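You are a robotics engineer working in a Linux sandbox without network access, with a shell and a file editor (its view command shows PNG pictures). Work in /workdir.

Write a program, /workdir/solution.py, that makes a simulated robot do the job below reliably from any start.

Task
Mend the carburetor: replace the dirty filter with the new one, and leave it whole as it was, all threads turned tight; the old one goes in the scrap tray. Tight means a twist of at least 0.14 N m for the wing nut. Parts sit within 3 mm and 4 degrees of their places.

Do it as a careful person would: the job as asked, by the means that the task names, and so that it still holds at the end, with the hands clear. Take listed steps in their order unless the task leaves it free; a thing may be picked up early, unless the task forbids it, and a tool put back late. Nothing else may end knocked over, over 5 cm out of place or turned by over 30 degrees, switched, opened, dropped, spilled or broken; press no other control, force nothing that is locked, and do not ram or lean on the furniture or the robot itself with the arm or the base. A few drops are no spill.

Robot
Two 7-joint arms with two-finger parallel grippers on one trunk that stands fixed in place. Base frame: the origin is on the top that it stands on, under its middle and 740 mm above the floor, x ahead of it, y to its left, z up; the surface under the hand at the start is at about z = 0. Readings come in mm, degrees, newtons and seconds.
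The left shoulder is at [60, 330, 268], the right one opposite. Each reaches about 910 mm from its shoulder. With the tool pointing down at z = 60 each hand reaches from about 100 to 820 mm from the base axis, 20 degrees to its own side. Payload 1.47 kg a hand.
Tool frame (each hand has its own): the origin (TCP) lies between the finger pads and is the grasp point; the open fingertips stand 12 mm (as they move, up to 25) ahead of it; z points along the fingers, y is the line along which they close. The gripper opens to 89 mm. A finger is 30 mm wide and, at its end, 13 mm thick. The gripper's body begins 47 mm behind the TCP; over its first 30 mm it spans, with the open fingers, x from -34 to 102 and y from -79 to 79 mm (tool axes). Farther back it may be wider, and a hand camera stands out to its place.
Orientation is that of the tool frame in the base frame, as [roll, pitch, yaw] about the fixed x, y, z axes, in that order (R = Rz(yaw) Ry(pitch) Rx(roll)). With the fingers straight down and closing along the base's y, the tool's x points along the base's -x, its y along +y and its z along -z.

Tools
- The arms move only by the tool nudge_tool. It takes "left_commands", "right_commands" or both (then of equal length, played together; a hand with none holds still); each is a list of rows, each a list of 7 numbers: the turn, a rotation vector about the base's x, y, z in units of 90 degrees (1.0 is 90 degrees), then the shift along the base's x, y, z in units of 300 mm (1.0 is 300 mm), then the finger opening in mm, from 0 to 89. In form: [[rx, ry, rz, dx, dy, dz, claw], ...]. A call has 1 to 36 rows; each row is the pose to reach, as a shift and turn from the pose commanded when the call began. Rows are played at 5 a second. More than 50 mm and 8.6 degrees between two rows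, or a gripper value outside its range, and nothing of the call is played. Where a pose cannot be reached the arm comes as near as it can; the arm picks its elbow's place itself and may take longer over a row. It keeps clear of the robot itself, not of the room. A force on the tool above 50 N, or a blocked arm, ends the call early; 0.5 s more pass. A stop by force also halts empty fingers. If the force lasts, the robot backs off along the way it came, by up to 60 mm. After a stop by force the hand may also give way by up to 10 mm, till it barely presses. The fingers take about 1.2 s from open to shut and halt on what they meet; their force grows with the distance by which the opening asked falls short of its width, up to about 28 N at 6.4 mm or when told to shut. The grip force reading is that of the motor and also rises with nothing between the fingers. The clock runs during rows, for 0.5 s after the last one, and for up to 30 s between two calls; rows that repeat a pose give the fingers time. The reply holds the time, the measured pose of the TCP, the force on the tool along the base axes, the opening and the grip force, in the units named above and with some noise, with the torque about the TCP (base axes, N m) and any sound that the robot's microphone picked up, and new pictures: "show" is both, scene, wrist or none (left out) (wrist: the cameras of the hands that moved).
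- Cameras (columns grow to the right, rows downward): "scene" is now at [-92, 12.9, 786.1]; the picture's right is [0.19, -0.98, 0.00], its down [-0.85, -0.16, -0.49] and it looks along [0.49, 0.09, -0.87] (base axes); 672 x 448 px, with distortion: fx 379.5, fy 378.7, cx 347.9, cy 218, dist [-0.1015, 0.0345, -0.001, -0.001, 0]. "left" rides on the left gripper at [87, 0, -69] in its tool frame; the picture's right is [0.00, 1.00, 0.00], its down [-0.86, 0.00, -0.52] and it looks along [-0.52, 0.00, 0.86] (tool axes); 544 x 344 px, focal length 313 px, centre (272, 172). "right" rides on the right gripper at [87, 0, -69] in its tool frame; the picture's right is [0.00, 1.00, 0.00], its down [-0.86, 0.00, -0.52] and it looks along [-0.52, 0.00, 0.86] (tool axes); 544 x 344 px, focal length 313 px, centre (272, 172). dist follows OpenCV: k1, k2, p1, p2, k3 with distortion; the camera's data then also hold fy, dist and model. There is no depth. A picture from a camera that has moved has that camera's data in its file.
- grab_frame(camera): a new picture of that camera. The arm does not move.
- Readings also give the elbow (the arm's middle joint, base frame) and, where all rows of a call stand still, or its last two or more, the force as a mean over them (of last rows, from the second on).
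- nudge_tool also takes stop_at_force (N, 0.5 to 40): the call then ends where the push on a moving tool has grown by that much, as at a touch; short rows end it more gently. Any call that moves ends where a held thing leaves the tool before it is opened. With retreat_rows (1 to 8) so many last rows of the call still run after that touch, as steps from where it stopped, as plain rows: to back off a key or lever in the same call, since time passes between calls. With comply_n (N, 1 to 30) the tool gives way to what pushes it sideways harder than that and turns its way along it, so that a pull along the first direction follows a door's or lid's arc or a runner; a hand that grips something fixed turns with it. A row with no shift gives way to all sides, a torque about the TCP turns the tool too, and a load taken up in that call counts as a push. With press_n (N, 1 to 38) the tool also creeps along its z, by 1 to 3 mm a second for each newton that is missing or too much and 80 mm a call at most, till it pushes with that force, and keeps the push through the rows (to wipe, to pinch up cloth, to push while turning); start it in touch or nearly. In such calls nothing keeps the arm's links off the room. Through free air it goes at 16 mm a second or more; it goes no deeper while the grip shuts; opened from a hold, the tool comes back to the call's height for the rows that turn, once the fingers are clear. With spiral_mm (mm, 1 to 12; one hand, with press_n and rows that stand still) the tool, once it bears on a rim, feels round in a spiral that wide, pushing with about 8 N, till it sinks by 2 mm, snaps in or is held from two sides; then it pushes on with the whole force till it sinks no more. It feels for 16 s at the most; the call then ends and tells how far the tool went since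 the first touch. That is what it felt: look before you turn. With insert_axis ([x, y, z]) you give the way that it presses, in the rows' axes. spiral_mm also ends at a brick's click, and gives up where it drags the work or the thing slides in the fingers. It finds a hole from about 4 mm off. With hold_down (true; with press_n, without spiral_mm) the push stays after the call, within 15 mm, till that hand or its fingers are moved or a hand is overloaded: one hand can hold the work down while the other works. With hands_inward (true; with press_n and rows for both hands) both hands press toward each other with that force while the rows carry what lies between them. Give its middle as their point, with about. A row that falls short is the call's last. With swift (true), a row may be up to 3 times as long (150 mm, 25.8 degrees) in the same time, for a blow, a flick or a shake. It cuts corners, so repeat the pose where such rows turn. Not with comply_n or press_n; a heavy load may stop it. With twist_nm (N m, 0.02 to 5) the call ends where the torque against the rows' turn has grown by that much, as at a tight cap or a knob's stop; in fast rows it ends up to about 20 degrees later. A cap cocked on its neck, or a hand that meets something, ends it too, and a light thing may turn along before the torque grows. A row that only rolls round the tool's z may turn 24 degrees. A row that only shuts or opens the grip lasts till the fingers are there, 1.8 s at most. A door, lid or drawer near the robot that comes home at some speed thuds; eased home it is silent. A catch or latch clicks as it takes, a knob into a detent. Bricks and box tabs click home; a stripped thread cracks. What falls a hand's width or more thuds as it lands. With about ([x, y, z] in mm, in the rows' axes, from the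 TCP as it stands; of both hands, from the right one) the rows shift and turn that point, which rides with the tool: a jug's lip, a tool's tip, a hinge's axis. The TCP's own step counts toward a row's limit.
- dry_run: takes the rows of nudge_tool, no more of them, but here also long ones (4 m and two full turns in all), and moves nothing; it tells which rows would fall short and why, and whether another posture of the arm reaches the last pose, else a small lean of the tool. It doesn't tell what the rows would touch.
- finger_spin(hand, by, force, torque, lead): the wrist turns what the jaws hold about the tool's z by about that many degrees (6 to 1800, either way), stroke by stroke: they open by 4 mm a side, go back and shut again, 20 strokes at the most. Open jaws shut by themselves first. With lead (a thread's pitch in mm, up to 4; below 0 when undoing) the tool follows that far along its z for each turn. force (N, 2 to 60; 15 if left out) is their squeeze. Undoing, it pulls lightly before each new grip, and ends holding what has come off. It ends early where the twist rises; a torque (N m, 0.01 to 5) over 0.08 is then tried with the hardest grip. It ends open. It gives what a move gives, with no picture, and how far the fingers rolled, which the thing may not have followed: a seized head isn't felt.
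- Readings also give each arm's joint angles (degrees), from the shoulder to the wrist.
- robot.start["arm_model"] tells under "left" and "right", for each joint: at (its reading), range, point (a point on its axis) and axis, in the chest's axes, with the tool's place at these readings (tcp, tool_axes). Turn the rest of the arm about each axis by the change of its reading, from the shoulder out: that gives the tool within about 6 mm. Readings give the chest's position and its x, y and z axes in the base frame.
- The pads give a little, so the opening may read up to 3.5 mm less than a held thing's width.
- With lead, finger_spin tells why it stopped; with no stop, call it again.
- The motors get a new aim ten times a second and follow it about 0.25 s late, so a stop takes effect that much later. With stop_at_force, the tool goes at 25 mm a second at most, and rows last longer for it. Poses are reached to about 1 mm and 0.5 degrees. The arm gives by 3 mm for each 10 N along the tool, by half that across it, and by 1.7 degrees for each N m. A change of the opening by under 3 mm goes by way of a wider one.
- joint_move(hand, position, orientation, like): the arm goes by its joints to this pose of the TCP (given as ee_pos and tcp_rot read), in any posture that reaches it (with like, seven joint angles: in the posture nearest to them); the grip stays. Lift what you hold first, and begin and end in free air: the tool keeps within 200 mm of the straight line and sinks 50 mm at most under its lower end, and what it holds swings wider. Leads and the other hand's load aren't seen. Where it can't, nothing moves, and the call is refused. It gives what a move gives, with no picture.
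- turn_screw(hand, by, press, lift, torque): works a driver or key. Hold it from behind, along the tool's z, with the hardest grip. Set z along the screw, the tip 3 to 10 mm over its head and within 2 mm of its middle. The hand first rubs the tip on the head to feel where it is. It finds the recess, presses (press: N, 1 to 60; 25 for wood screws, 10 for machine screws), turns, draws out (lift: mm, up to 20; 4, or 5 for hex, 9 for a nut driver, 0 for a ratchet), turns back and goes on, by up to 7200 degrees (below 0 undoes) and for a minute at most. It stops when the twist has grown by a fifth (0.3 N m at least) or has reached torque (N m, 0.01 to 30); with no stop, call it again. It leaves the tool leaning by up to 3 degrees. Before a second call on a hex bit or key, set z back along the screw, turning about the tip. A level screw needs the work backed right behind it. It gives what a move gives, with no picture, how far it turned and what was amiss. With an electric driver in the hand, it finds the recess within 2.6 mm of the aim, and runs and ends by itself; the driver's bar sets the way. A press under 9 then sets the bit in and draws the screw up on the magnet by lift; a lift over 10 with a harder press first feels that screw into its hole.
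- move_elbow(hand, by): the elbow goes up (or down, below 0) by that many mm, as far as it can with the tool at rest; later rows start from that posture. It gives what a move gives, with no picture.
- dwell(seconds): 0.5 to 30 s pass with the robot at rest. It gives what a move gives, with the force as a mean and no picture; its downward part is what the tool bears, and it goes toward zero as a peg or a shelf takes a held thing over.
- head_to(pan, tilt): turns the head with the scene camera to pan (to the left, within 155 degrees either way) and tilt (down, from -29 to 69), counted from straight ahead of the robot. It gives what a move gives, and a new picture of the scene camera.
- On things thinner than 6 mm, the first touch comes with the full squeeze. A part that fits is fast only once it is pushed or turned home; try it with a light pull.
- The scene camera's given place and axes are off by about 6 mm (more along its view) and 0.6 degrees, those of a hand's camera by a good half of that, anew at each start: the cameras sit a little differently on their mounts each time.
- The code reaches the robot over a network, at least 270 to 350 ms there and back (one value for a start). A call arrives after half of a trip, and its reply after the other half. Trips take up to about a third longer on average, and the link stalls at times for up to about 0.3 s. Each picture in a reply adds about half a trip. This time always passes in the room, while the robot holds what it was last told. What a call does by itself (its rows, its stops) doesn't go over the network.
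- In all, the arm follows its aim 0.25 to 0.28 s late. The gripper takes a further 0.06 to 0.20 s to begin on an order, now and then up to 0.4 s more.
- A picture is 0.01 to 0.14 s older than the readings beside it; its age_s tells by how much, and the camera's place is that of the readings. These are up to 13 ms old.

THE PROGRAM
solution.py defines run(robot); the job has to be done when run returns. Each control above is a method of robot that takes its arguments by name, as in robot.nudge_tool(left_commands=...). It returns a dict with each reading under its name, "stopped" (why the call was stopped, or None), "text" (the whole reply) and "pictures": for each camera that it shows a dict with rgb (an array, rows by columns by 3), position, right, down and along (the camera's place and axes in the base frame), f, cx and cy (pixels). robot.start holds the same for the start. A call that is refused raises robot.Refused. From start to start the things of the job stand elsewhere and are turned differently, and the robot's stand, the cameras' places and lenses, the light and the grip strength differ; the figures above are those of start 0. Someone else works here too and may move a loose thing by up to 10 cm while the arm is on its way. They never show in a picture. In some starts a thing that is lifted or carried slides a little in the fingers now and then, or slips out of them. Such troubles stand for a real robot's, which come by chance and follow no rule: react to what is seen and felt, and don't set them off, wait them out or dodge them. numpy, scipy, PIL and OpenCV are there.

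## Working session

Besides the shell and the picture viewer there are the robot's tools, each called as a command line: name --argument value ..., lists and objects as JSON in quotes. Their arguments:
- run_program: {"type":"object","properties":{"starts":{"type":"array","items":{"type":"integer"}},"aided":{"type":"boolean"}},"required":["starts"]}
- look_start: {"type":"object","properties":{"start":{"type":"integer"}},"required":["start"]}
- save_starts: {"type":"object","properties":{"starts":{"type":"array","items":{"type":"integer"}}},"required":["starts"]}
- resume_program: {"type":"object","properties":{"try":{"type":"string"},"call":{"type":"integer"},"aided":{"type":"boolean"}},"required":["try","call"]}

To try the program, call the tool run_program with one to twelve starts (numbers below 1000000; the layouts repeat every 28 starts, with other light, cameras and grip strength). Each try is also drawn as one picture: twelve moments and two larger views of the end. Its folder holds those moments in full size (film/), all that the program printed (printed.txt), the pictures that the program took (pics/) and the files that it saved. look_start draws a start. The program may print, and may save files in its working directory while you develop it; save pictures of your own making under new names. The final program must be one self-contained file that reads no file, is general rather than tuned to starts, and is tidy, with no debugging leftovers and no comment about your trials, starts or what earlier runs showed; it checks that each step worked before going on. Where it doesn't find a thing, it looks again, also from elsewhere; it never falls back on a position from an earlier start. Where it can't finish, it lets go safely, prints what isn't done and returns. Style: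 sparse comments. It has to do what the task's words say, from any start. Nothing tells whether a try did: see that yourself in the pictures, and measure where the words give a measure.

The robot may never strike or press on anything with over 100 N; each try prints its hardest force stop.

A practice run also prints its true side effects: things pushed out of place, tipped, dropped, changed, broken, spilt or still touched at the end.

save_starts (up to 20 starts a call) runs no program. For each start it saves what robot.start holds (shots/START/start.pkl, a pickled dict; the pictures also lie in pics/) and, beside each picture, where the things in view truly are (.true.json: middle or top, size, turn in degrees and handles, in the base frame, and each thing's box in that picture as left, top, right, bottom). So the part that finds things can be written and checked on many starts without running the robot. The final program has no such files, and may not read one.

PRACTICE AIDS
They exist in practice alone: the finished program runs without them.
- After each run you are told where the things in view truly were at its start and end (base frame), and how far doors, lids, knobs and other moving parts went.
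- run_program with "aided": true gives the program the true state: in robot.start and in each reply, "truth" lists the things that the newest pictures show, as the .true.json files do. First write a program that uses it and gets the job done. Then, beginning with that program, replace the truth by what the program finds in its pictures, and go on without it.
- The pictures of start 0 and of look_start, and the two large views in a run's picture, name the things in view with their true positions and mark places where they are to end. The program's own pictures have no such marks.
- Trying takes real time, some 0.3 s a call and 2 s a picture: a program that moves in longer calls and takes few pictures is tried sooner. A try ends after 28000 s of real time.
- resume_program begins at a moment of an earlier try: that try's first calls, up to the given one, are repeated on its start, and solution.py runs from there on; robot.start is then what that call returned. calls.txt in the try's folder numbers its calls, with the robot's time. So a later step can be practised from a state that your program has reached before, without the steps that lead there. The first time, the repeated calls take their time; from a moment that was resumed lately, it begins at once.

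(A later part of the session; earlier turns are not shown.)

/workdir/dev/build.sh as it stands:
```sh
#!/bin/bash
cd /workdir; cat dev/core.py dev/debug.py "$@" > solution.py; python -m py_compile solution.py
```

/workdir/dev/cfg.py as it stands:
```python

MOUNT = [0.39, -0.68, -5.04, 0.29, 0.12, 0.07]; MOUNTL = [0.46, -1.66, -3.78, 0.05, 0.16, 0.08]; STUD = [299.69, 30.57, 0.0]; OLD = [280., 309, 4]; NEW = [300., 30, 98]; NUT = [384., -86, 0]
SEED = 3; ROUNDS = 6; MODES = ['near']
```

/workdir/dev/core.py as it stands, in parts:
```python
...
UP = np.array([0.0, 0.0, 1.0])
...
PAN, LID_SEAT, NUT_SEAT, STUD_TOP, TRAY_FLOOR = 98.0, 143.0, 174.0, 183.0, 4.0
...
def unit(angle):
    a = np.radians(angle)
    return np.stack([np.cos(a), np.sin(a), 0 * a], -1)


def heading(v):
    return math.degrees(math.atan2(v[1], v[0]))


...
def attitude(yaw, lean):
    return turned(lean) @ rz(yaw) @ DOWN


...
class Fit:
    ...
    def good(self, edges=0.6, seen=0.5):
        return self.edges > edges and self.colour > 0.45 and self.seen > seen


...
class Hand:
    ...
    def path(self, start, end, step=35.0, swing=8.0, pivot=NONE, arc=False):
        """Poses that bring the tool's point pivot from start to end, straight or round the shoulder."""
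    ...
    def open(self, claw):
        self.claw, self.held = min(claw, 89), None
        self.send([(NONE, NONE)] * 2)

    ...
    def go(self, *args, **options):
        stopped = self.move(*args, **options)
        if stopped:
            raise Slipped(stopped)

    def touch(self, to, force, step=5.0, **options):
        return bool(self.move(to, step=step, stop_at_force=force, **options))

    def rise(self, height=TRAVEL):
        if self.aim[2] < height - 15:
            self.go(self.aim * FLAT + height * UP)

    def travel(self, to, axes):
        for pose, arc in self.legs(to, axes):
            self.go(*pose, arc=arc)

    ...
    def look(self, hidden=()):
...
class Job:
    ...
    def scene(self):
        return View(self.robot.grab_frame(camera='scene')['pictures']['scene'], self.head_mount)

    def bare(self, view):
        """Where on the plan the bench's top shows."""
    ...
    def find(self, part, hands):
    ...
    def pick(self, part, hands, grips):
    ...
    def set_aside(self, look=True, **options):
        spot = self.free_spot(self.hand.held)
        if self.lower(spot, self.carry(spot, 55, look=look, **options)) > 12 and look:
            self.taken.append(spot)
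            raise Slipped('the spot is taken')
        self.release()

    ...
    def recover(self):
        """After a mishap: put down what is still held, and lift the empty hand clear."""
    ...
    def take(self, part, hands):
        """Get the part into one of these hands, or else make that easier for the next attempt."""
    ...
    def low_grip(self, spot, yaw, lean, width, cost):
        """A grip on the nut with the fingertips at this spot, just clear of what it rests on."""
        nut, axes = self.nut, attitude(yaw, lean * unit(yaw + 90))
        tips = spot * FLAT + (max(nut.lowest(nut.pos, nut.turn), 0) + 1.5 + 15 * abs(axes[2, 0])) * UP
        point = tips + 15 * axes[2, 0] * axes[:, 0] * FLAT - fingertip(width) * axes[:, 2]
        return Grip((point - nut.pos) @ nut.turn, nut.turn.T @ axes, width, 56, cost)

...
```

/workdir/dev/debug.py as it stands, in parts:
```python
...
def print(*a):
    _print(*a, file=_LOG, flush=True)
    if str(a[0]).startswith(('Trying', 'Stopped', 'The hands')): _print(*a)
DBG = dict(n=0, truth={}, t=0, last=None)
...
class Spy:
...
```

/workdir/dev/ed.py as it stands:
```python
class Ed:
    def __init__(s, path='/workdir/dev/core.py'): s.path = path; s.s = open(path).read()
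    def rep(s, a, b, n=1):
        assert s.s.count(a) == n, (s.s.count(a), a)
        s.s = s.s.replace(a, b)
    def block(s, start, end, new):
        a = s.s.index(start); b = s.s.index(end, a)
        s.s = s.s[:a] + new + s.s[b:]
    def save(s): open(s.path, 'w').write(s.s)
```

```bash
cd /workdir; head -48 runs/037_start100/log.txt | cut -c1-200
```

```text
  pic 0 scene
  . r nudge 3  [399.1, -144.9, 259.9] a-255 l0 w 80.3 F [-0.4  0.3 -1. ] Mz 0.0 j3 12 j7 101 el 20 t 450.3
  pic 1 right
  search wing nut [383.6 -85.1  -0. ] t0 e0.78 c1.00 s1.00 sc0.19 | [383.6 -85.2   0. ] t0 e0.77 c1.00 s1.00 sc0.19 | [379.4 -86.1   5.7] t51 e0.59 c0.99 s1.00 sc0.12 1.2s
settle True wing nut [383.6 -85.1  -0. ] yaw -94 tilt 0.0 e0.78 c1.00 s1.00 TRUE [384.0, -86.0, 10.0] yaw -94.0 tilt 0 err [-0.4  0.9 -0.5]
find  wing nut [383.6 -85.1  -0. ] yaw -94 tilt 0.0 e0.78 c1.00 s1.00 TRUE [384.0, -86.0, 10.0] yaw -94.0 tilt 0 err [-0.4  0.9 -0.5]
  . r nudge 4  [383.7, -84.9, 261.0] a-274 l0 w 48.4 F [-0.4  0.4  0.4] Mz 0.0 j3 19 j7 127 el 33 t 453.6
  . r nudge 7  [384.5, -85.6, 81.8] a-274 l0 w 48.4 F [-0.4  0.4  0.5] Mz 0.02 j3 21 j7 132 el 114 t 455.8
   pred 0 el 114 vs 114 dq [0 0 0 0 0 0 0]
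  pic 2 right
track 0.9 wing nut [383.1 -85.8  -0. ] yaw -95 tilt 0.0 e0.84 c0.92 s1.00 TRUE [384.0, -86.0, 10.0] yaw -94.0 tilt 0 err [-0.9  0.2 -0.5]
  . r nudge 2  [383.1, -86.2, 67.5] a-274 l0 w 48.4 F [ 0.4  0.2 -0.9] Mz 0.01 j3 21 j7 134 el 127 t 457.7
  . r nudge 10 {'stop_at_force': 6} [383.4, -85.0, 27.9] a-274 l0 w 48.4 F [ 0.4 -0.2 -0.2] Mz -0.03 j3 19 j7 138 el 158 t 460.5
  . r nudge 2  [383.4, -85.0, 27.9] a-274 l0 w 14.3 F [ 0.1  0.  -0.1] Mz 0.02 j3 19 j7 138 el 156 t 462.6
  . r nudge 4  [383.6, -85.0, 43.5] a-274 l0 w 14.3 F [0.1 0.3 0.2] Mz 0.0 j3 20 j7 136 el 145 t 464.2
  . r nudge 8  [384.1, -85.1, 261.1] a-274 l0 w 14.3 F [-0.2  0.6  0.5] Mz 0.02 j3 20 j7 127 el 31 t 466.6
  . r nudge 35  [300.1, 31.3, 259.8] a-4 l0 w 14.3 F [-0.7 -0.7 -0.1] Mz 0.01 j3 11 j7 -121 el 60 t 474.5
   pred 0 el 60 vs 60 dq [ 1  0 -1  0  0  0  0]
  pic 3 right
check_hold  wing nut [301.7  32.  228. ] yaw 176 tilt 0.4 e0.76 c1.00 s1.00 TRUE [300.0, 31.0, 241.0] yaw 176.0 tilt 0 err [ 1.6  1.  -3.5] off [-1.5  0.7 31.8]
  . r nudge 3  [298.1, 30.4, 222.4] a-4 l0 w 14.3 F [ 0.9 -0.4 -1.6] Mz -0.03 j3 11 j7 -121 el 64 t 476.8
  pic 4 right
check_hold  wing nut [298.7  30.9 191.5] yaw 176 tilt 0.9 e0.66 c1.00 s1.00 TRUE [297.0, 30.0, 204.0] yaw 176.0 tilt 0 err [ 1.5  0.9 -3. ] off [-0.5  0.4 30.9]
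  . r nudge 14 {'stop_at_force': 3} [299.4, 29.9, 210.1] a-4 l0 w 14.3 F [2.  0.1 0.1] Mz 0.02 j3 11 j7 -121 el 68 t 480.6
     >> stopped in row 10 (right hand): the force on the tool changed by as much as was asked; the commanded pose now lies on the row's line, as far along as the tool got
lower -3.3 wing nut [300.   30.4 179.2] yaw 176 tilt 1.0 e0.66 c1.00 s1.00 TRUE [300.0, 30.0, 191.0] yaw 176.0 tilt 0 err [-0.1  0.4 -2.3]
  . r nudge 2  [298.2, 29.6, 214.1] a-4 l0 w 14.3 F [ 0.6 -0.9 -0.3] Mz -0.01 j3 11 j7 -121 el 66 t 481.9
  . r nudge 2  [302.5, 29.4, 214.0] a-4 l0 w 14.3 F [ 0.3  0.5 -0.3] Mz -0.02 j3 11 j7 -121 el 69 t 483.1
  . r nudge 11 {'stop_at_force': 3} [302.8, 30.5, 211.5] a-4 l0 w 14.3 F [0.2 0.1 0.9] Mz 0.01 j3 11 j7 -121 el 68 t 484.8
     >> stopped in row 5 (right hand): the force on the tool changed by as much as was asked; the commanded pose now lies on the row's line, as far along as the tool got
lower 1.4 wing nut [300.1  31.1 183.9] yaw 176 tilt 0.7 e0.66 c1.00 s1.00 TRUE [303.0, 31.0, 193.0] yaw 176.0 tilt 0 err [-3.   0.1  0.4]
  . r nudge 35 {'press_n': 3} [300.2, 30.5, 209.2] a-273 l0 w 14.3 F [-4.2 -2.6  3.9] Mz 0.02 j3 27 j7 147 el 63 t 492.7
  . r nudge 9 {'stop_at_force': 3.5} [300.3, 30.6, 209.2] a-273 l0 w 14.3 F [-2.7 -0.7  0.2] Mz -0.02 j3 27 j7 147 el 65 t 494.4
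     >> stopped in row 4 (right hand): the force on the tool changed by as much as was asked; the commanded pose now lies on the row's line, as far along as the tool got
  . r nudge 9 {'stop_at_force': 3.5} [300.3, 30.6, 209.2] a-273 l1 w 14.3 F [-3.3 -1.6  1.1] Mz 0.01 j3 27 j7 147 el 65 t 495.6
     >> stopped in row 2 (right hand): the force on the tool changed by as much as was asked; the commanded pose now lies on the row's line, as far along as the tool got
  . r nudge 9 {'stop_at_force': 3.5} [300.3, 30.6, 209.2] a-273 l1 w 14.3 F [-3.1 -1.4  0.5] Mz -0.04 j3 27 j7 147 el 65 t 496.8
     >> stopped in row 2 (right hand): the force on the tool changed by as much as was asked; the commanded pose now lies on the row's line, as far along as the tool got
  . r nudge 2  [300.4, 30.7, 209.2] a-273 l1 w 14.3 F [-4.8 -3.3  1.8] Mz 0.03 j3 27 j7 147 el 65 t 498.0
nut_holds True wing nut [299.6  29.  180.2] yaw -93 tilt 0.6 e0.66 c1.00 s1.00 TRUE [300.0, 30.0, 191.0] yaw -93.0 tilt 0 err [-0.3 -1.  -1.3]
  . r nudge 2  [300.4, 30.6, 209.1] a-273 l1 w 47.5 F [-0.1  0.1 -0.1] Mz 0.0 j3 27 j7 147 el 65 t 500.2
  . r nudge 2  [300.3, 30.6, 209.1] a-273 l1 w 69.6 F [ 0.1  0.2 -0. ] Mz 0.0 j3 27 j7 147 el 65 t 501.9
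  . r nudge 2  [302.1, 31.5, 230.5] a-273 l0 w 69.8 F [0.8 1.1 0.6] Mz -0.02 j3 27 j7 147 el 54 t 503.1
  pic 5 right
nut_on_stud True wing nut [299.8  31.6 178.3] yaw 87 tilt 0.0 e0.77 c0.97 s1.00 TRUE [300.0, 30.0, 191.0] yaw -93.0 tilt 0 err [-0.2  1.6 -3.2]
  . r nudge 2  [301.7, 31.7, 259.7] a-273 l0 w 48.2 F [ 0.4 -0.8  0.5] Mz 0.02 j3 26 j7 146 el 48 t 505.1
  . r nudge 24  [300.7, 31.2, 259.4] a-92 l0 w 47.6 F [ 0.3  0.4 -0.7] Mz -0.02 j3 16 j7 -33 el 55 t 510.8
  . r nudge 2  [299.5, 31.1, 231.6] a-92 l0 w 47.6 F [ 0.4  0.1 -0.2] Mz 0.0 j3 16 j7 -33 el 62 t 512.0
```

```bash
cd /workdir; cat > dev/x_near.py <<'E'

def run(robot):
    global gripper_points
    r = Spy(robot); job = Job(r); nut = job.nut; h = job.right
    job.right.mount = np.array(MOUNT); job.left.mount = np.array(MOUNTL); job.stud = np.array(STUD)
    job.lid.pos = job.stud + LID_SEAT * UP; job.old.pos = np.array(OLD); job.new.pos = job.stud + PAN * UP; job.tray.pos = job.stud + [-20, 280, 0]
    job.nut.pos = np.array(NUT); job.bare(job.scene())
    full = gripper_points
    def old(width):
        p = full(width); return p[~((np.abs(p[:, 1]) == 86) | (p[:, 0] == -59))]
    def fetch():
        for _ in range(8):
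            try:
                job.find(nut, [h])
                if job.take(nut, [h]): job.set_aside(); print('#### OK'); _print('ok'); return
            except Slipped as e:
                print(f'Trying again: {e}.'); job.recover()
        _print('FAILED')
    try:
        fetch()
        for radius, a, wing, use_old in CASES:
            job.find(nut, [h])
            w = heading(nut.turn[:, 0])
            job.pick(nut, [h], [job.low_grip(nut.pos + 7 * UP, w + s, -30, 14.5, 0) for s in (0, 180)])
            spot = job.stud + radius * unit(a); axes = attitude(wing + 180, -30 * unit(wing + 270))
            h.travel(spot - axes @ h.offset + 12 * UP, axes); h.touch(spot - axes @ h.offset - 5 * UP, 3, 1.5)
            h.open(48); h.go(h.aim - 60 * h.axes[:, 2]); h.rise(); h.look()
            print('#### DROPPED', radius, a, wing, use_old, DBG['truth'].get('wing nut'))
            gripper_points = old if use_old else full
            fetch()
            gripper_points = full; job.blocked.clear()
    except (Stuck, Slipped) as e: print('Stopped', e)
E
cat >> dev/cfg.py <<'E'
CASES = [(143, -54, -74, True), (143, -54, -74, False), (108, -80, -80, False), (115, -20, -30, False), (125, -105, -85, False), (112, -135, -135, False), (152, -60, -45, False)]
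E
bash dev/build.sh dev/cfg.py dev/x_near.py
```

```text
(no output)
```

resume_program --try "033_start100" --call 199 --aided true

```text
start 100: the program ran to its end; ended at 920 s after 261 calls; force stops 0; side effects: none; picture: runs/038_start100/film.png
truly, at the start (base frame, mm): new filter middle [368.0, -196.0, 25.0], turned -109.0 degrees; air cleaner top middle [300.0, 30.0, 159.0], turned 90.0 degrees; wing nut middle [300.0, 30.0, 184.0], turned 90.0 degrees; dirty filter middle [300.0, 30.0, 123.0], turned 90.0 degrees; air scrap top [280.0, 310.0, 4.0], turned 90.0 degrees
truly, at the end (base frame, mm): new filter middle [301.0, 29.0, 123.0], turned -110.0 degrees; air cleaner top middle [301.0, 30.0, 159.0], turned 91.0 degrees; wing nut middle [267.0, -90.0, 10.0], turned -85.0 degrees; dirty filter middle [280.0, 310.0, 29.0], turned -2.0 degrees; air scrap top [280.0, 310.0, 4.0], turned 90.0 degrees
ok
Trying again: the hand met something above the wing nut.
ok
ok
ok
ok
Stopped stopped in row 7 (right hand): the arm was blocked (upper arm on something outside); the commanded pose is now the measured one
```

```bash
cd /workdir; grep -n '^find\|^Trying\|^Stopped\|^lower\|leant\|ELBOW\|heard\|RAISED\|####' runs/038_start100/log.txt | cut -c1-200
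```

```text
6:find  wing nut [383.8 -84.9   0. ] yaw -94 tilt 0.0 e0.75 c1.00 s1.00 TRUE [384.0, -86.0, 10.0] yaw -94.0 tilt 0 err [-0.2  1.1 -0.5]
27:lower -1.3 wing nut [ 405.6 -369.7   -1.3] yaw -94 tilt 0.0 e0.73 c0.99 s1.00 TRUE [406.0, -371.0, 10.0] yaw -93.0 tilt 0 err [-0.4  1.3 -1.8]
30:#### OK
37:find  wing nut [ 406.1 -370.2    0. ] yaw -94 tilt 0.0 e0.69 c0.97 s1.00 TRUE [406.0, -371.0, 10.0] yaw -93.0 tilt 0 err [ 0.1  0.8 -0.5]
57:#### DROPPED 143 -54 -74 True None
62:find  wing nut [384.  -84.2   0. ] yaw -73 tilt 0.0 e0.76 c0.99 s1.00 TRUE [384.0, -85.0, 10.0] yaw -74.0 tilt 0 err [-0.   0.8 -0.5]
71:Trying again: the hand met something above the wing nut.
79:find  wing nut [383.7 -84.3   0. ] yaw -73 tilt 0.0 e0.74 c0.99 s1.00 TRUE [384.0, -85.0, 10.0] yaw -74.0 tilt 0 err [-0.3  0.7 -0.5]
98:lower -0.1 wing nut [ 385.3 -144.7   -0.1] yaw -2 tilt 0.1 e0.84 c1.00 s1.00 TRUE [386.0, -146.0, 10.0] yaw -75.0 tilt 0 err [-0.7  1.2 -0.6]
107:find  wing nut [ 385.  -144.6    0. ] yaw 104 tilt 0.0 e0.73 c1.00 s1.00 TRUE [385.0, -146.0, 10.0] yaw -75.0 tilt 0 err [ 0.   1.4 -0.5]
128:lower 0.2 wing nut [ 385.3 -210.1    0.2] yaw 105 tilt 0.9 e0.70 c0.79 s1.00 TRUE [385.0, -210.0, 10.0] yaw -75.0 tilt 0 err [ 0.2  0.1 -0.3]
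131:#### OK
138:find  wing nut [ 385.3 -209.7    0. ] yaw -75 tilt 0.0 e0.76 c0.97 s1.00 TRUE [385.0, -210.0, 10.0] yaw -75.0 tilt 0 err [ 0.3  0.3 -0.5]
158:#### DROPPED 143 -54 -74 False None
163:find  wing nut [383.8 -83.    0. ] yaw -72 tilt 0.0 e0.76 c0.99 s1.00 TRUE [384.0, -84.0, 10.0] yaw -73.0 tilt 0 err [-0.2  1.  -0.5]
182:lower 0.1 wing nut [ 395.6 -430.3    0.1] yaw 0 tilt 0.2 e0.82 c0.89 s1.00 TRUE [396.0, -430.0, 10.0] yaw -72.0 tilt 0 err [-0.4 -0.2 -0.4]
191:find  wing nut [ 395.4 -428.9    0. ] yaw -71 tilt 0.0 e0.71 c0.97 s1.00 TRUE [396.0, -430.0, 10.0] yaw -72.0 tilt 0 err [-0.6  1.1 -0.5]
212:lower -0.3 wing nut [ 410.8 -349.5   -0.3] yaw -72 tilt 1.3 e0.69 c0.80 s1.00 TRUE [411.0, -349.0, 10.0] yaw -72.0 tilt 0 err [-0.2 -0.3 -0.8]
215:#### OK
222:find  wing nut [ 411.3 -348.2    0. ] yaw -72 tilt 0.0 e0.73 c0.98 s1.00 TRUE [411.0, -349.0, 10.0] yaw -72.0 tilt 0 err [ 0.3  0.8 -0.5]
242:#### DROPPED 108 -80 -80 False {'name': 'wing nut', 'centre': [318.0, -75.0, 10.0], 'size': [38.0, 14.0, 19.0], 'yaw': -80.0, 'tilt': 0, 'foot_top_z': [0.0, 19.0]}
248:find  wing nut [318.5 -75.1   0. ] yaw -80 tilt 0.0 e0.78 c1.00 s1.00 TRUE [318.0, -75.0, 10.0] yaw -80.0 tilt 0 err [ 0.5 -0.1 -0.5]
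267:lower -0.1 wing nut [465.2 -80.3  -0.1] yaw 1 tilt 0.1 e0.73 c0.92 s1.00 TRUE [465.0, -79.0, 10.0] yaw -78.0 tilt 0 err [ 0.2 -1.3 -0.6]
276:find  wing nut [465.2 -78.6   0. ] yaw -79 tilt 0.0 e0.74 c0.99 s1.00 TRUE [465.0, -79.0, 10.0] yaw -78.0 tilt 0 err [ 0.2  0.4 -0.5]
297:lower -1.7 wing nut [ 410.9 -355.    -1.7] yaw -79 tilt 0.0 e0.68 c0.79 s1.00 TRUE [412.0, -357.0, 10.0] yaw -79.0 tilt 0 err [-1.1  2.  -2.2]
300:#### OK
307:find  wing nut [ 411.9 -355.9    0. ] yaw -79 tilt 0.0 e0.72 c0.97 s1.00 TRUE [412.0, -357.0, 10.0] yaw -79.0 tilt 0 err [-0.1  1.1 -0.5]
327:#### DROPPED 115 -20 -30 False None
332:find  wing nut [407.6  -8.    0. ] yaw -30 tilt 0.0 e0.77 c1.00 s1.00 TRUE [407.0, -9.0, 10.0] yaw -30.0 tilt 0 err [ 0.6  1.  -0.5]
351:lower 0.1 wing nut [ 410.8 -349.8    0.1] yaw 2 tilt 0.1 e0.71 c0.99 s1.00 TRUE [409.0, -350.0, 10.0] yaw -28.0 tilt 1 err [ 1.8  0.2 -0.4]
360:find  wing nut [ 409.6 -348.3    0. ] yaw 152 tilt 0.0 e0.75 c1.00 s1.00 TRUE [409.0, -350.0, 10.0] yaw -28.0 tilt 0 err [ 0.6  1.7 -0.5]
381:lower -1.2 wing nut [ 406.1 -390.7   -1.2] yaw 152 tilt 0.4 e0.71 c1.00 s1.00 TRUE [406.0, -391.0, 10.0] yaw -28.0 tilt 0 err [ 0.1  0.2 -1.7]
384:#### OK
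391:find  wing nut [ 407.  -390.4   -0. ] yaw -27 tilt 0.0 e0.73 c1.00 s1.00 TRUE [406.0, -391.0, 10.0] yaw -28.0 tilt 0 err [ 1.   0.6 -0.5]
403:  !! ELBOW [-130.3, -333.4, 496.0]
404:     >> the right upper arm leant on something, up to 8 N
412:  !! ELBOW [-117.9, -323.4, 508.8]
413:     >> the right upper arm leant on something, up to 65 N
415:Stopped stopped in row 7 (right hand): the arm was blocked (upper arm on something outside); the commanded pose is now the measured one
```

```bash
cd /workdir; sed -n '391,416p' runs/038_start100/log.txt | cut -c1-190; bash dev/build.sh
```

```text
find  wing nut [ 407.  -390.4   -0. ] yaw -27 tilt 0.0 e0.73 c1.00 s1.00 TRUE [406.0, -391.0, 10.0] yaw -28.0 tilt 0 err [ 1.   0.6 -0.5]
  . r nudge 6  [436.2, -406.2, 260.2] a-207 l30 w 55.7 F [ 0.1 -1.5  0.4] Mz 0.03 j3 -6 j7 11 el 146 t 891.6
  . r nudge 7  [436.5, -405.1, 77.9] a-207 l30 w 55.7 F [-0.3  0.5  0.3] Mz 0.03 j3 -6 j7 7 el 206 t 893.8
   pred 0 el 205 vs 206 dq [0 0 0 0 0 0 0]
  pic 48 right
track 0.9 wing nut [ 407.4 -391.2   -0. ] yaw -29 tilt 0.0 e0.67 c0.97 s1.00 TRUE [406.0, -391.0, 10.0] yaw -28.0 tilt 0 err [ 1.4 -0.2 -0.5]
  . r nudge 2  [429.5, -403.3, 65.1] a-209 l30 w 55.7 F [ 0.4 -0.3 -0.5] Mz 0.01 j3 -6 j7 8 el 206 t 895.7
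  . r nudge 9 {'stop_at_force': 6} [411.9, -393.9, 31.1] a-209 l30 w 55.7 F [ 0.3 -0.3  0.6] Mz 0.02 j3 -6 j7 8 el 212 t 898.4
  . r nudge 2  [412.1, -394.0, 31.3] a-209 l30 w 14.5 F [-0.1  0.1  0.2] Mz 0.02 j3 -6 j7 8 el 209 t 900.4
  . r nudge 4  [419.0, -397.9, 43.6] a-209 l30 w 14.5 F [ 0.1  0.8 -0.2] Mz 0.03 j3 -6 j7 8 el 210 t 902.0
  . r nudge 8  [418.3, -398.4, 260.5] a-209 l30 w 14.5 F [-0.1  0.  -0.4] Mz 0.01 j3 -6 j7 13 el 125 t 904.6
  . r nudge 12  [267.7, -96.1, 260.0] a-265 l30 w 14.5 F [ 0.5 -0.8  1.2] Mz -0.03 j3 19 j7 91 el -130 t 907.9
  !! ELBOW [-130.3, -333.4, 496.0]
     >> the right upper arm leant on something, up to 8 N
  . r nudge 8  [267.5, -94.9, 44.3] a-265 l30 w 14.5 F [ 0.1  0.5 -0.2] Mz 0.01 j3 31 j7 51 el 48 t 910.4
   pred inf el 49 vs 48 dq [ 0  0  0  0  1  0 -1]
  . r nudge 13 {'stop_at_force': 3} [267.7, -95.8, 31.0] a-265 l30 w 14.5 F [-0.6 -0.1 -0.2] Mz -0.02 j3 31 j7 46 el 70 t 913.3
     >> stopped in row 10 (right hand): the force on the tool changed by as much as was asked; the commanded pose now lies on the row's line, as far along as the tool got
  . r nudge 2  [267.7, -95.8, 31.0] a-265 l30 w 47.7 F [-0.1 -0.   0.2] Mz 0.01 j3 31 j7 46 el 70 t 915.1
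  . r nudge 3  [270.7, -124.8, 83.0] a-265 l30 w 47.7 F [0.2 0.5 0.5] Mz -0.02 j3 26 j7 62 el -28 t 916.6
  . r nudge 7  [281.2, -125.2, 229.5] a-265 l30 w 47.7 F [ 0.6 -1.3  0. ] Mz 0.01 j3 17 j7 84 el -118 t 919.5
  !! ELBOW [-117.9, -323.4, 508.8]
     >> the right upper arm leant on something, up to 65 N
     >> stopped in row 7 (right hand): the arm was blocked (upper arm on something outside); the commanded pose is now the measured one
Stopped stopped in row 7 (right hand): the arm was blocked (upper arm on something outside); the commanded pose is now the measured one
```

run_program --starts '[112,113,114,115,116,117,118,119,120,121,122,123]' --aided true

```text
start 112: the program ran to its end; ended at 630 s after 290 calls; force stops 0; side effects: none; picture: runs/039_start112/film.png
truly, at the start (base frame, mm): new filter middle [353.0, -87.0, 25.0], turned -36.0 degrees; air cleaner top middle [300.0, 80.0, 159.0], turned 90.0 degrees; wing nut middle [300.0, 80.0, 184.0], turned 90.0 degrees; dirty filter middle [300.0, 80.0, 123.0], turned 90.0 degrees; air scrap top [280.0, 360.0, 4.0], turned 90.0 degrees
truly, at the end (base frame, mm): new filter middle [301.0, 80.0, 123.0], turned -39.0 degrees; air cleaner top middle [301.0, 80.0, 158.0], turned 89.0 degrees; wing nut middle [300.0, 80.0, 183.0], turned -128.0 degrees; dirty filter middle [279.0, 359.0, 29.0], turned 68.0 degrees; air scrap top [280.0, 360.0, 4.0], turned 90.0 degrees; scrap tray middle [280.0, 360.0, 18.0], turned 90.0 degrees
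Trying again: the new filter slipped out.

start 113: the program ran to its end; ended at 643 s after 299 calls; force stops 0; side effects: none; picture: runs/039_start113/film.png
truly, at the start (base frame, mm): new filter middle [249.0, -228.0, 25.0], turned -10.0 degrees; air cleaner top middle [300.0, 30.0, 159.0], turned 90.0 degrees; wing nut middle [300.0, 30.0, 184.0], turned 90.0 degrees; dirty filter middle [300.0, 30.0, 123.0], turned 90.0 degrees; air scrap top [280.0, 310.0, 4.0], turned 90.0 degrees
truly, at the end (base frame, mm): new filter middle [300.0, 31.0, 123.0], turned -9.0 degrees; air cleaner top middle [300.0, 31.0, 158.0], turned 89.0 degrees; wing nut middle [300.0, 30.0, 183.0], turned -134.0 degrees; dirty filter middle [278.0, 308.0, 29.0], turned -2.0 degrees; air scrap top [280.0, 310.0, 4.0], turned 90.0 degrees
Trying again: the new filter is no longer there.
Trying again: the wing nut slipped out.

start 114: the program ran to its end; ended at 622 s after 279 calls; force stops 0; side effects: none; picture: runs/039_start114/film.png
truly, at the start (base frame, mm): new filter middle [201.0, -141.0, 25.0], turned 35.0 degrees; air cleaner top middle [300.0, 130.0, 159.0], turned 90.0 degrees; wing nut middle [300.0, 130.0, 184.0], turned 90.0 degrees; dirty filter middle [300.0, 130.0, 123.0], turned 90.0 degrees; air scrap top [280.0, 410.0, 4.0], turned 90.0 degrees; scrap tray middle [280.0, 410.0, 18.0], turned 90.0 degrees
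truly, at the end (base frame, mm): new filter middle [301.0, 130.0, 123.0], turned 34.0 degrees; air cleaner top middle [301.0, 130.0, 158.0], turned 90.0 degrees; wing nut middle [300.0, 130.0, 183.0], turned -140.0 degrees; dirty filter middle [280.0, 409.0, 29.0], turned 99.0 degrees; air scrap top [280.0, 410.0, 4.0], turned 90.0 degrees; scrap tray middle [280.0, 410.0, 18.0], turned 90.0 degrees

start 115: the program ran to its end; ended at 643 s after 303 calls; force stops 0; side effects: none; picture: runs/039_start115/film.png
truly, at the start (base frame, mm): new filter middle [292.0, -227.0, 25.0], turned -101.0 degrees; air cleaner top middle [300.0, 30.0, 159.0], turned 90.0 degrees; wing nut middle [300.0, 30.0, 184.0], turned 90.0 degrees; dirty filter middle [300.0, 30.0, 123.0], turned 90.0 degrees; air scrap top [280.0, 310.0, 4.0], turned 90.0 degrees; scrap tray middle [280.0, 310.0, 18.0], turned 90.0 degrees
truly, at the end (base frame, mm): new filter middle [300.0, 30.0, 123.0], turned -103.0 degrees; air cleaner top middle [301.0, 31.0, 158.0], turned 93.0 degrees; wing nut middle [300.0, 30.0, 183.0], turned -134.0 degrees; dirty filter middle [279.0, 308.0, 29.0], turned -1.0 degrees; air scrap top [280.0, 310.0, 4.0], turned 90.0 degrees
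Trying again: the lid slipped out.
Trying again: the lid slipped out.

start 116: the program ran to its end; ended at 641 s after 285 calls; force stops 0; side effects: none; picture: runs/039_start116/film.png
truly, at the start (base frame, mm): new filter middle [285.0, -148.0, 25.0], turned 154.0 degrees; air cleaner top middle [300.0, 30.0, 159.0], turned 90.0 degrees; wing nut middle [300.0, 30.0, 184.0], turned 90.0 degrees; dirty filter middle [300.0, 30.0, 123.0], turned 90.0 degrees; air scrap top [280.0, 310.0, 4.0], turned 90.0 degrees; scrap tray middle [280.0, 310.0, 18.0], turned 90.0 degrees
truly, at the end (base frame, mm): new filter middle [300.0, 31.0, 123.0], turned 155.0 degrees; air cleaner top middle [301.0, 30.0, 158.0], turned 89.0 degrees; wing nut middle [300.0, 30.0, 183.0], turned 37.0 degrees; dirty filter middle [279.0, 309.0, 29.0], turned -77.0 degrees; air scrap top [280.0, 310.0, 4.0], turned 90.0 degrees
Trying again: the new filter is no longer there.

start 117: the program ran to its end; ended at 608 s after 274 calls; force stops 0; side effects: none; picture: runs/039_start117/film.png
truly, at the start (base frame, mm): new filter middle [282.0, -168.0, 25.0], turned 86.0 degrees; air cleaner top middle [300.0, 30.0, 159.0], turned 90.0 degrees; wing nut middle [300.0, 30.0, 184.0], turned 90.0 degrees; dirty filter middle [300.0, 30.0, 123.0], turned 90.0 degrees; air scrap top [280.0, 310.0, 4.0], turned 90.0 degrees; scrap tray middle [280.0, 310.0, 18.0], turned 90.0 degrees
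truly, at the end (base frame, mm): new filter middle [300.0, 30.0, 123.0], turned 85.0 degrees; air cleaner top middle [301.0, 30.0, 158.0], turned 89.0 degrees; wing nut middle [300.0, 30.0, 183.0], turned -130.0 degrees; dirty filter middle [280.0, 310.0, 29.0], turned -82.0 degrees; air scrap top [280.0, 310.0, 4.0], turned 90.0 degrees

start 118: the program ran to its end; ended at 624 s after 274 calls; force stops 0; side effects: none; picture: runs/039_start118/film.png
truly, at the start (base frame, mm): new filter middle [216.0, -120.0, 25.0], turned 53.0 degrees; air cleaner top middle [300.0, 130.0, 159.0], turned 90.0 degrees; wing nut middle [300.0, 130.0, 184.0], turned 90.0 degrees; dirty filter middle [300.0, 130.0, 123.0], turned 90.0 degrees; scrap tray middle [280.0, 410.0, 18.0], turned 90.0 degrees
truly, at the end (base frame, mm): new filter middle [301.0, 130.0, 123.0], turned 50.0 degrees; air cleaner top middle [300.0, 130.0, 158.0], turned 90.0 degrees; wing nut middle [300.0, 130.0, 183.0], turned -119.0 degrees; dirty filter middle [281.0, 408.0, 29.0], turned 102.0 degrees; air scrap top [280.0, 410.0, 4.0], turned 90.0 degrees; scrap tray middle [280.0, 410.0, 18.0], turned 90.0 degrees

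start 119: the program ran to its end; ended at 689 s after 303 calls; force stops 0; side effects: none; picture: runs/039_start119/film.png
truly, at the start (base frame, mm): new filter middle [208.0, -160.0, 25.0], turned 51.0 degrees; air cleaner top middle [300.0, 130.0, 159.0], turned 90.0 degrees; wing nut middle [300.0, 130.0, 184.0], turned 90.0 degrees; dirty filter middle [300.0, 130.0, 123.0], turned 90.0 degrees; air scrap top [280.0, 410.0, 4.0], turned 90.0 degrees; scrap tray middle [280.0, 410.0, 18.0], turned 90.0 degrees
truly, at the end (base frame, mm): new filter middle [300.0, 130.0, 123.0], turned 51.0 degrees; air cleaner top middle [301.0, 130.0, 158.0], turned 90.0 degrees; wing nut middle [300.0, 130.0, 183.0], turned -119.0 degrees; dirty filter middle [279.0, 409.0, 29.0], turned 94.0 degrees; air scrap top [280.0, 410.0, 4.0], turned 90.0 degrees; scrap tray middle [280.0, 410.0, 18.0], turned 90.0 degrees
Trying again: the scrap tray is no longer there.

start 120: the program ran to its end; ended at 628 s after 274 calls; force stops 0; side effects: none; picture: runs/039_start120/film.png
truly, at the start (base frame, mm): new filter middle [302.0, -143.0, 25.0], turned 64.0 degrees; air cleaner top middle [300.0, 80.0, 159.0], turned 90.0 degrees; wing nut middle [300.0, 80.0, 184.0], turned 90.0 degrees; dirty filter middle [300.0, 80.0, 123.0], turned 90.0 degrees; air scrap top [280.0, 360.0, 4.0], turned 90.0 degrees; scrap tray middle [280.0, 360.0, 18.0], turned 90.0 degrees
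truly, at the end (base frame, mm): new filter middle [300.0, 79.0, 123.0], turned 64.0 degrees; air cleaner top middle [301.0, 80.0, 158.0], turned 90.0 degrees; wing nut middle [300.0, 80.0, 183.0], turned -145.0 degrees; dirty filter middle [278.0, 359.0, 29.0], turned 68.0 degrees; air scrap top [280.0, 360.0, 4.0], turned 90.0 degrees; scrap tray middle [280.0, 360.0, 18.0], turned 90.0 degrees

start 121: the program ran to its end; ended at 607 s after 277 calls; force stops 0; side effects: none; picture: runs/039_start121/film.png
truly, at the start (base frame, mm): new filter middle [180.0, -174.0, 25.0], turned 90.0 degrees; air cleaner top middle [300.0, 130.0, 159.0], turned 90.0 degrees; wing nut middle [300.0, 130.0, 184.0], turned 90.0 degrees; dirty filter middle [300.0, 130.0, 123.0], turned 90.0 degrees
truly, at the end (base frame, mm): new filter middle [302.0, 131.0, 123.0], turned 90.0 degrees; air cleaner top middle [301.0, 129.0, 158.0], turned 90.0 degrees; wing nut middle [300.0, 130.0, 183.0], turned -164.0 degrees; dirty filter middle [280.0, 409.0, 29.0], turned 98.0 degrees; air scrap top [280.0, 410.0, 4.0], turned 90.0 degrees; scrap tray middle [280.0, 410.0, 18.0], turned 90.0 degrees

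start 122: the program ran to its end; ended at 618 s after 278 calls; force stops 0; side effects: none; picture: runs/039_start122/film.png
truly, at the start (base frame, mm): new filter middle [351.0, -178.0, 25.0], turned 148.0 degrees; air cleaner top middle [300.0, 30.0, 159.0], turned 90.0 degrees; wing nut middle [300.0, 30.0, 184.0], turned 90.0 degrees; dirty filter middle [300.0, 30.0, 123.0], turned 90.0 degrees; air scrap top [280.0, 310.0, 4.0], turned 90.0 degrees; scrap tray middle [280.0, 310.0, 18.0], turned 90.0 degrees
truly, at the end (base frame, mm): new filter middle [300.0, 30.0, 123.0], turned 147.0 degrees; air cleaner top middle [301.0, 30.0, 158.0], turned 89.0 degrees; wing nut middle [300.0, 30.0, 183.0], turned -131.0 degrees; dirty filter middle [279.0, 309.0, 29.0], turned -2.0 degrees; air scrap top [280.0, 310.0, 4.0], turned 90.0 degrees

start 123: the program ran to its end; ended at 646 s after 285 calls; force stops 0; side effects: none; picture: runs/039_start123/film.png
truly, at the start (base frame, mm): new filter middle [308.0, -162.0, 25.0], turned 150.0 degrees; air cleaner top middle [300.0, 80.0, 159.0], turned 90.0 degrees; wing nut middle [300.0, 80.0, 184.0], turned 90.0 degrees; dirty filter middle [300.0, 80.0, 123.0], turned 90.0 degrees; air scrap top [280.0, 360.0, 4.0], turned 90.0 degrees; scrap tray middle [280.0, 360.0, 18.0], turned 90.0 degrees
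truly, at the end (base frame, mm): new filter middle [300.0, 79.0, 123.0], turned 151.0 degrees; air cleaner top middle [301.0, 80.0, 158.0], turned 82.0 degrees; wing nut middle [300.0, 80.0, 183.0], turned -129.0 degrees; dirty filter middle [280.0, 360.0, 29.0], turned -155.0 degrees; air scrap top [280.0, 360.0, 4.0], turned 90.0 degrees; scrap tray middle [280.0, 360.0, 18.0], turned 90.0 degrees
Trying again: the lid slipped out.
```

```bash
cd /workdir; grep -n -B22 -A14 'Trying' runs/039_start119/log.txt | cut -c1-200; grep -n 'RAISED\|Trying' -B2 -A9 runs/039_start116/log.txt | grep -v ' \. ' | cut -c1-200;  grep -c 'leant' runs/039_*/log.txt | grep -v ':0'; grep -h '^track.*tray' runs/03[129]_*/log.txt | grep -o ' e0.* s[01]...' | sort | awk '{printf "%s;",$0}'
```

```text
174-  . l nudge 13  [303.9, 113.7, 260.5] a105 l0 w 80.0 F [-0.4 -0.7  0.4] Mz -0.01 j3 4 j7 -35 el -24 t 277.9
175-   pred 76 el -20 vs -24 dq [1 0 0 0 0 0 0]
176-  pic 19 left
177-  search dirty filter [300.3 129.9  98. ] t0 e0.88 c1.00 s0.88 sc0.31 | [288.5 141.    0. ] t0 e0.43 c1.00 s0.90 sc0.15 | [288.5 141.    0. ] t0 e0.42 c1.00 s0.90 sc0.15 1.1s
178-settle True dirty filter [300.1 130.2  97.6] yaw 0 tilt 0.9 e0.88 c1.00 s0.88 TRUE [300.0, 130.0, 123.0] yaw 90.0 tilt 0 err [ 0.5  0.  -0.4]
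179-find  dirty filter [300.1 130.2  97.6] yaw 0 tilt 0.9 e0.88 c1.00 s0.88 TRUE [300.0, 130.0, 123.0] yaw 90.0 tilt 0 err [ 0.5  0.  -0.4]
180-  . l nudge 4  [368.1, 147.1, 260.0] a105 l1 w 52.0 F [-0.4  1.7  0.5] Mz -0.01 j3 -2 j7 -43 el 8 t 281.6
181-  . l nudge 3  [368.6, 147.4, 198.0] a105 l1 w 52.0 F [-0.3 -0.9  0.9] Mz 0.03 j3 -2 j7 -44 el 22 t 283.2
182-   pred 0 el 24 vs 22 dq [0 0 0 0 0 0 0]
183-  pic 20 left
184-track 0.7 dirty filter [300.8 130.   97.6] yaw 0 tilt 0.9 e0.79 c1.00 s0.57 TRUE [300.0, 130.0, 123.0] yaw 90.0 tilt 0 err [ 1.1 -0.2 -0.4]
185-  . l nudge 2  [368.9, 146.8, 183.3] a105 l1 w 52.0 F [ 0.  -0.1  0. ] Mz 0.0 j3 -2 j7 -44 el 27 t 285.1
186-  . l nudge 10 {'stop_at_force': 6} [369.4, 148.0, 143.4] a105 l1 w 52.0 F [ 0.4  0.2 -1.1] Mz -0.02 j3 -2 j7 -44 el 48 t 288.1
187-  . l nudge 2  [369.3, 148.0, 143.4] a105 l1 w 22.2 F [-0.1  0.  -0. ] Mz 0.0 j3 -2 j7 -44 el 43 t 290.4
188-  . l nudge 4  [369.0, 147.7, 157.8] a105 l1 w 22.2 F [ 0.2 -1.  -1.6] Mz 0.0 j3 -2 j7 -44 el 39 t 292.1
189-  . l nudge 4  [367.6, 147.5, 260.6] a105 l1 w 22.2 F [-0.3 -0.2 -1.2] Mz -0.04 j3 -4 j7 -43 el 10 t 297.7
190-  . l nudge 11  [340.9, 439.2, 260.0] a116 l0 w 20.8 F [-0.4 -0.1 -2. ] Mz 0.07 j3 -27 j7 -68 el -83 t 300.8
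191-   pred 123 el -82 vs -83 dq [-1  0  0  0  1  0 -1]
192-  pic 21 left
193-check_hold  dirty filter [279.3 409.5 211.1] yaw 11 tilt 1.3 e0.92 c1.00 s0.30 TRUE [279.0, 409.0, 236.0] yaw 94.0 tilt 1 err [0.6 0.  0.1] off [-0.1 68.5 48.8]
194-  pic 22 left
195-track RAISED Slipped('the scrap tray is no longer there')
196:Trying again: the scrap tray is no longer there.
197-  pic 23 scene
198-free_spot [180.   0.   0.] dirty filter [279.3 409.5 211.1] yaw 11 tilt 1.3 e0.96 c1.00 s0.14 TRUE [279.0, 409.0, 236.0] yaw 94.0 tilt 1 err [0.6 0.  0.1]
199-  . l nudge 18  [245.3, -14.1, 260.2] a77 l0 w 20.3 F [-0.2 -0.5 -1.6] Mz -0.03 j3 11 j7 -44 el 29 t 309.1
200-   pred 123 el 32 vs 29 dq [0 0 0 0 0 0 0]
201-  pic 24 left
202-check_hold  dirty filter [178.6   1.6 208.4] yaw -28 tilt 0.9 e0.85 c1.00 s0.30 TRUE [178.0, 2.0, 234.0] yaw 54.0 tilt 1 err [ 0.6 -0.7 -0.6] off [-0.6 68.6 51.8]
203-  . l nudge 6  [246.8, -14.5, 105.9] a77 l0 w 20.3 F [ 0.4  0.5 -1.6] Mz -0.03 j3 13 j7 -42 el 75 t 312.2
204-  . l nudge 11 {'stop_at_force': 5} [246.8, -17.1, 58.7] a77 l0 w 20.3 F [ 1.4  0.2 -2.3] Mz 0.0 j3 13 j7 -40 el 98 t 315.4
205-  . l nudge 13 {'stop_at_force': 4} [248.0, -16.2, 50.9] a77 l0 w 20.3 F [-0.9  0.9 -1. ] Mz 0.03 j3 13 j7 -40 el 104 t 318.0
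206-     >> stopped in row 8 (left hand): the force on the tool changed by as much as was asked; the commanded pose now lies on the row's line, as far along as the tool got
207-lower -0.9 dirty filter [181.4  -0.   -0.9] yaw -28 tilt 0.7 e0.85 c1.00 s0.30 TRUE [181.0, 0.0, 25.0] yaw 54.0 tilt 0 err [ 0.4 -0.3 -0.9]
208-  . l nudge 2  [247.4, -16.6, 50.5] a77 l0 w 42.2 F [ 0.1  0.1 -0.3] Mz -0.01 j3 13 j7 -40 el 104 t 319.7
209-  . l nudge 4  [247.2, -15.4, 94.8] a77 l0 w 42.2 F [-0.3  0.4 -0.4] Mz 0.01 j3 14 j7 -42 el 77 t 321.4
210-  . l nudge 6  [246.1, -12.9, 260.1] a77 l0 w 42.2 F [ 0.6 -0.6  0.4] Mz 0.0 j3 13 j7 -45 el 27 t 323.5
214-   pred 0 el 51 vs 48 dq [ 1  0 -1  0  0  0  1]
215-  pic 24 right
216:track RAISED Slipped('the new filter is no longer there')
217:Trying again: the new filter is no longer there.
220-recover  
222-  pic 25 right
223-  search new filter [ 229.6 -152.8    0. ] t0 e1.00 c1.00 s1.00 sc0.40 | [ 229.6 -152.8    0. ] t0 e1.00 c1.00 s1.00 sc0.40 | [ 229.6 -152.8    0. ] t0 e1.00 c1.00 s1.00 sc0.40 0.8s
224-settle True new filter [ 229.6 -152.8    0. ] yaw 0 tilt 0.0 e1.00 c1.00 s1.00 TRUE [229.0, -153.0, 25.0] yaw 155.0 tilt 0 err [0.6 0.2 0. ]
225-find  new filter [ 229.6 -152.8    0. ] yaw 0 tilt 0.0 e1.00 c1.00 s1.00 TRUE [229.0, -153.0, 25.0] yaw 155.0 tilt 0 err [0.6 0.2 0. ]
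 e0.69 c0.98 s0.25; e0.87 c0.98 s0.28; e0.89 c1.00 s0.25; e0.89 c1.00 s0.28; e0.91 c1.00 s0.22; e0.91 c1.00 s0.25; e0.91 c1.00 s0.28; e0.92 c0.98 s0.28; e0.92 c1.00 s0.28; e0.93 c0.93 s0.25; e0.93 c1.00 s0.19; e0.94 c0.98 s0.25; e0.94 c0.99 s0.25; e0.94 c1.00 s0.25; e0.94 c1.00 s0.25; e0.94 c1.00 s0.25; e0.94 c1.00 s0.25; e0.94 c1.00 s0.25; e0.94 c1.00 s0.25; e0.94 c1.00 s0.25; e0.94 c1.00 s0.25; e0.94 c1.00 s0.28; e0.94 c1.00 s0.28; e0.94 c1.00 s0.28; e0.95 c1.00 s0.22; e0.95 c1.00 s0.22; e0.95 c1.00 s0.25; e0.95 c1.00 s0.25; e0.96 c1.00 s0.22; e0.97 c0.98 s0.25; e0.97 c0.99 s0.25; e0.97 c0.99 s0.28; e0.97 c1.00 s0.19; e0.97 c1.00 s0.25; e0.97 c1.00 s0.31;
```

```bash
cd /workdir; python - <<'E'
import sys; sys.path.insert(0,'dev')
from ed import Ed
e=Ed(); e.rep("if not fit.good(seen=0.15):","if not fit.good(seen=0.08):"); e.save()
E
cat > dev/sum.sh <<'E'
#!/bin/bash
# summary of a batch's logs
cd /workdir; for d in runs/$1_*; do n=$(grep -c 'leant' $d/log.txt); [ $n != 0 ] && echo "$d leant $n"; done
grep -h '^tighten' runs/$1_*/log.txt | cut -c1-13 | sort | uniq -c
grep -h '>>' runs/$1_*/log.txt | sed 's/[0-9.-]\+/N/g' | sort | uniq -c | sort -rn | grep -v 'as much as was asked\|torque grew' | cut -c1-150
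E
bash dev/build.sh
```

```text
(no output)
```

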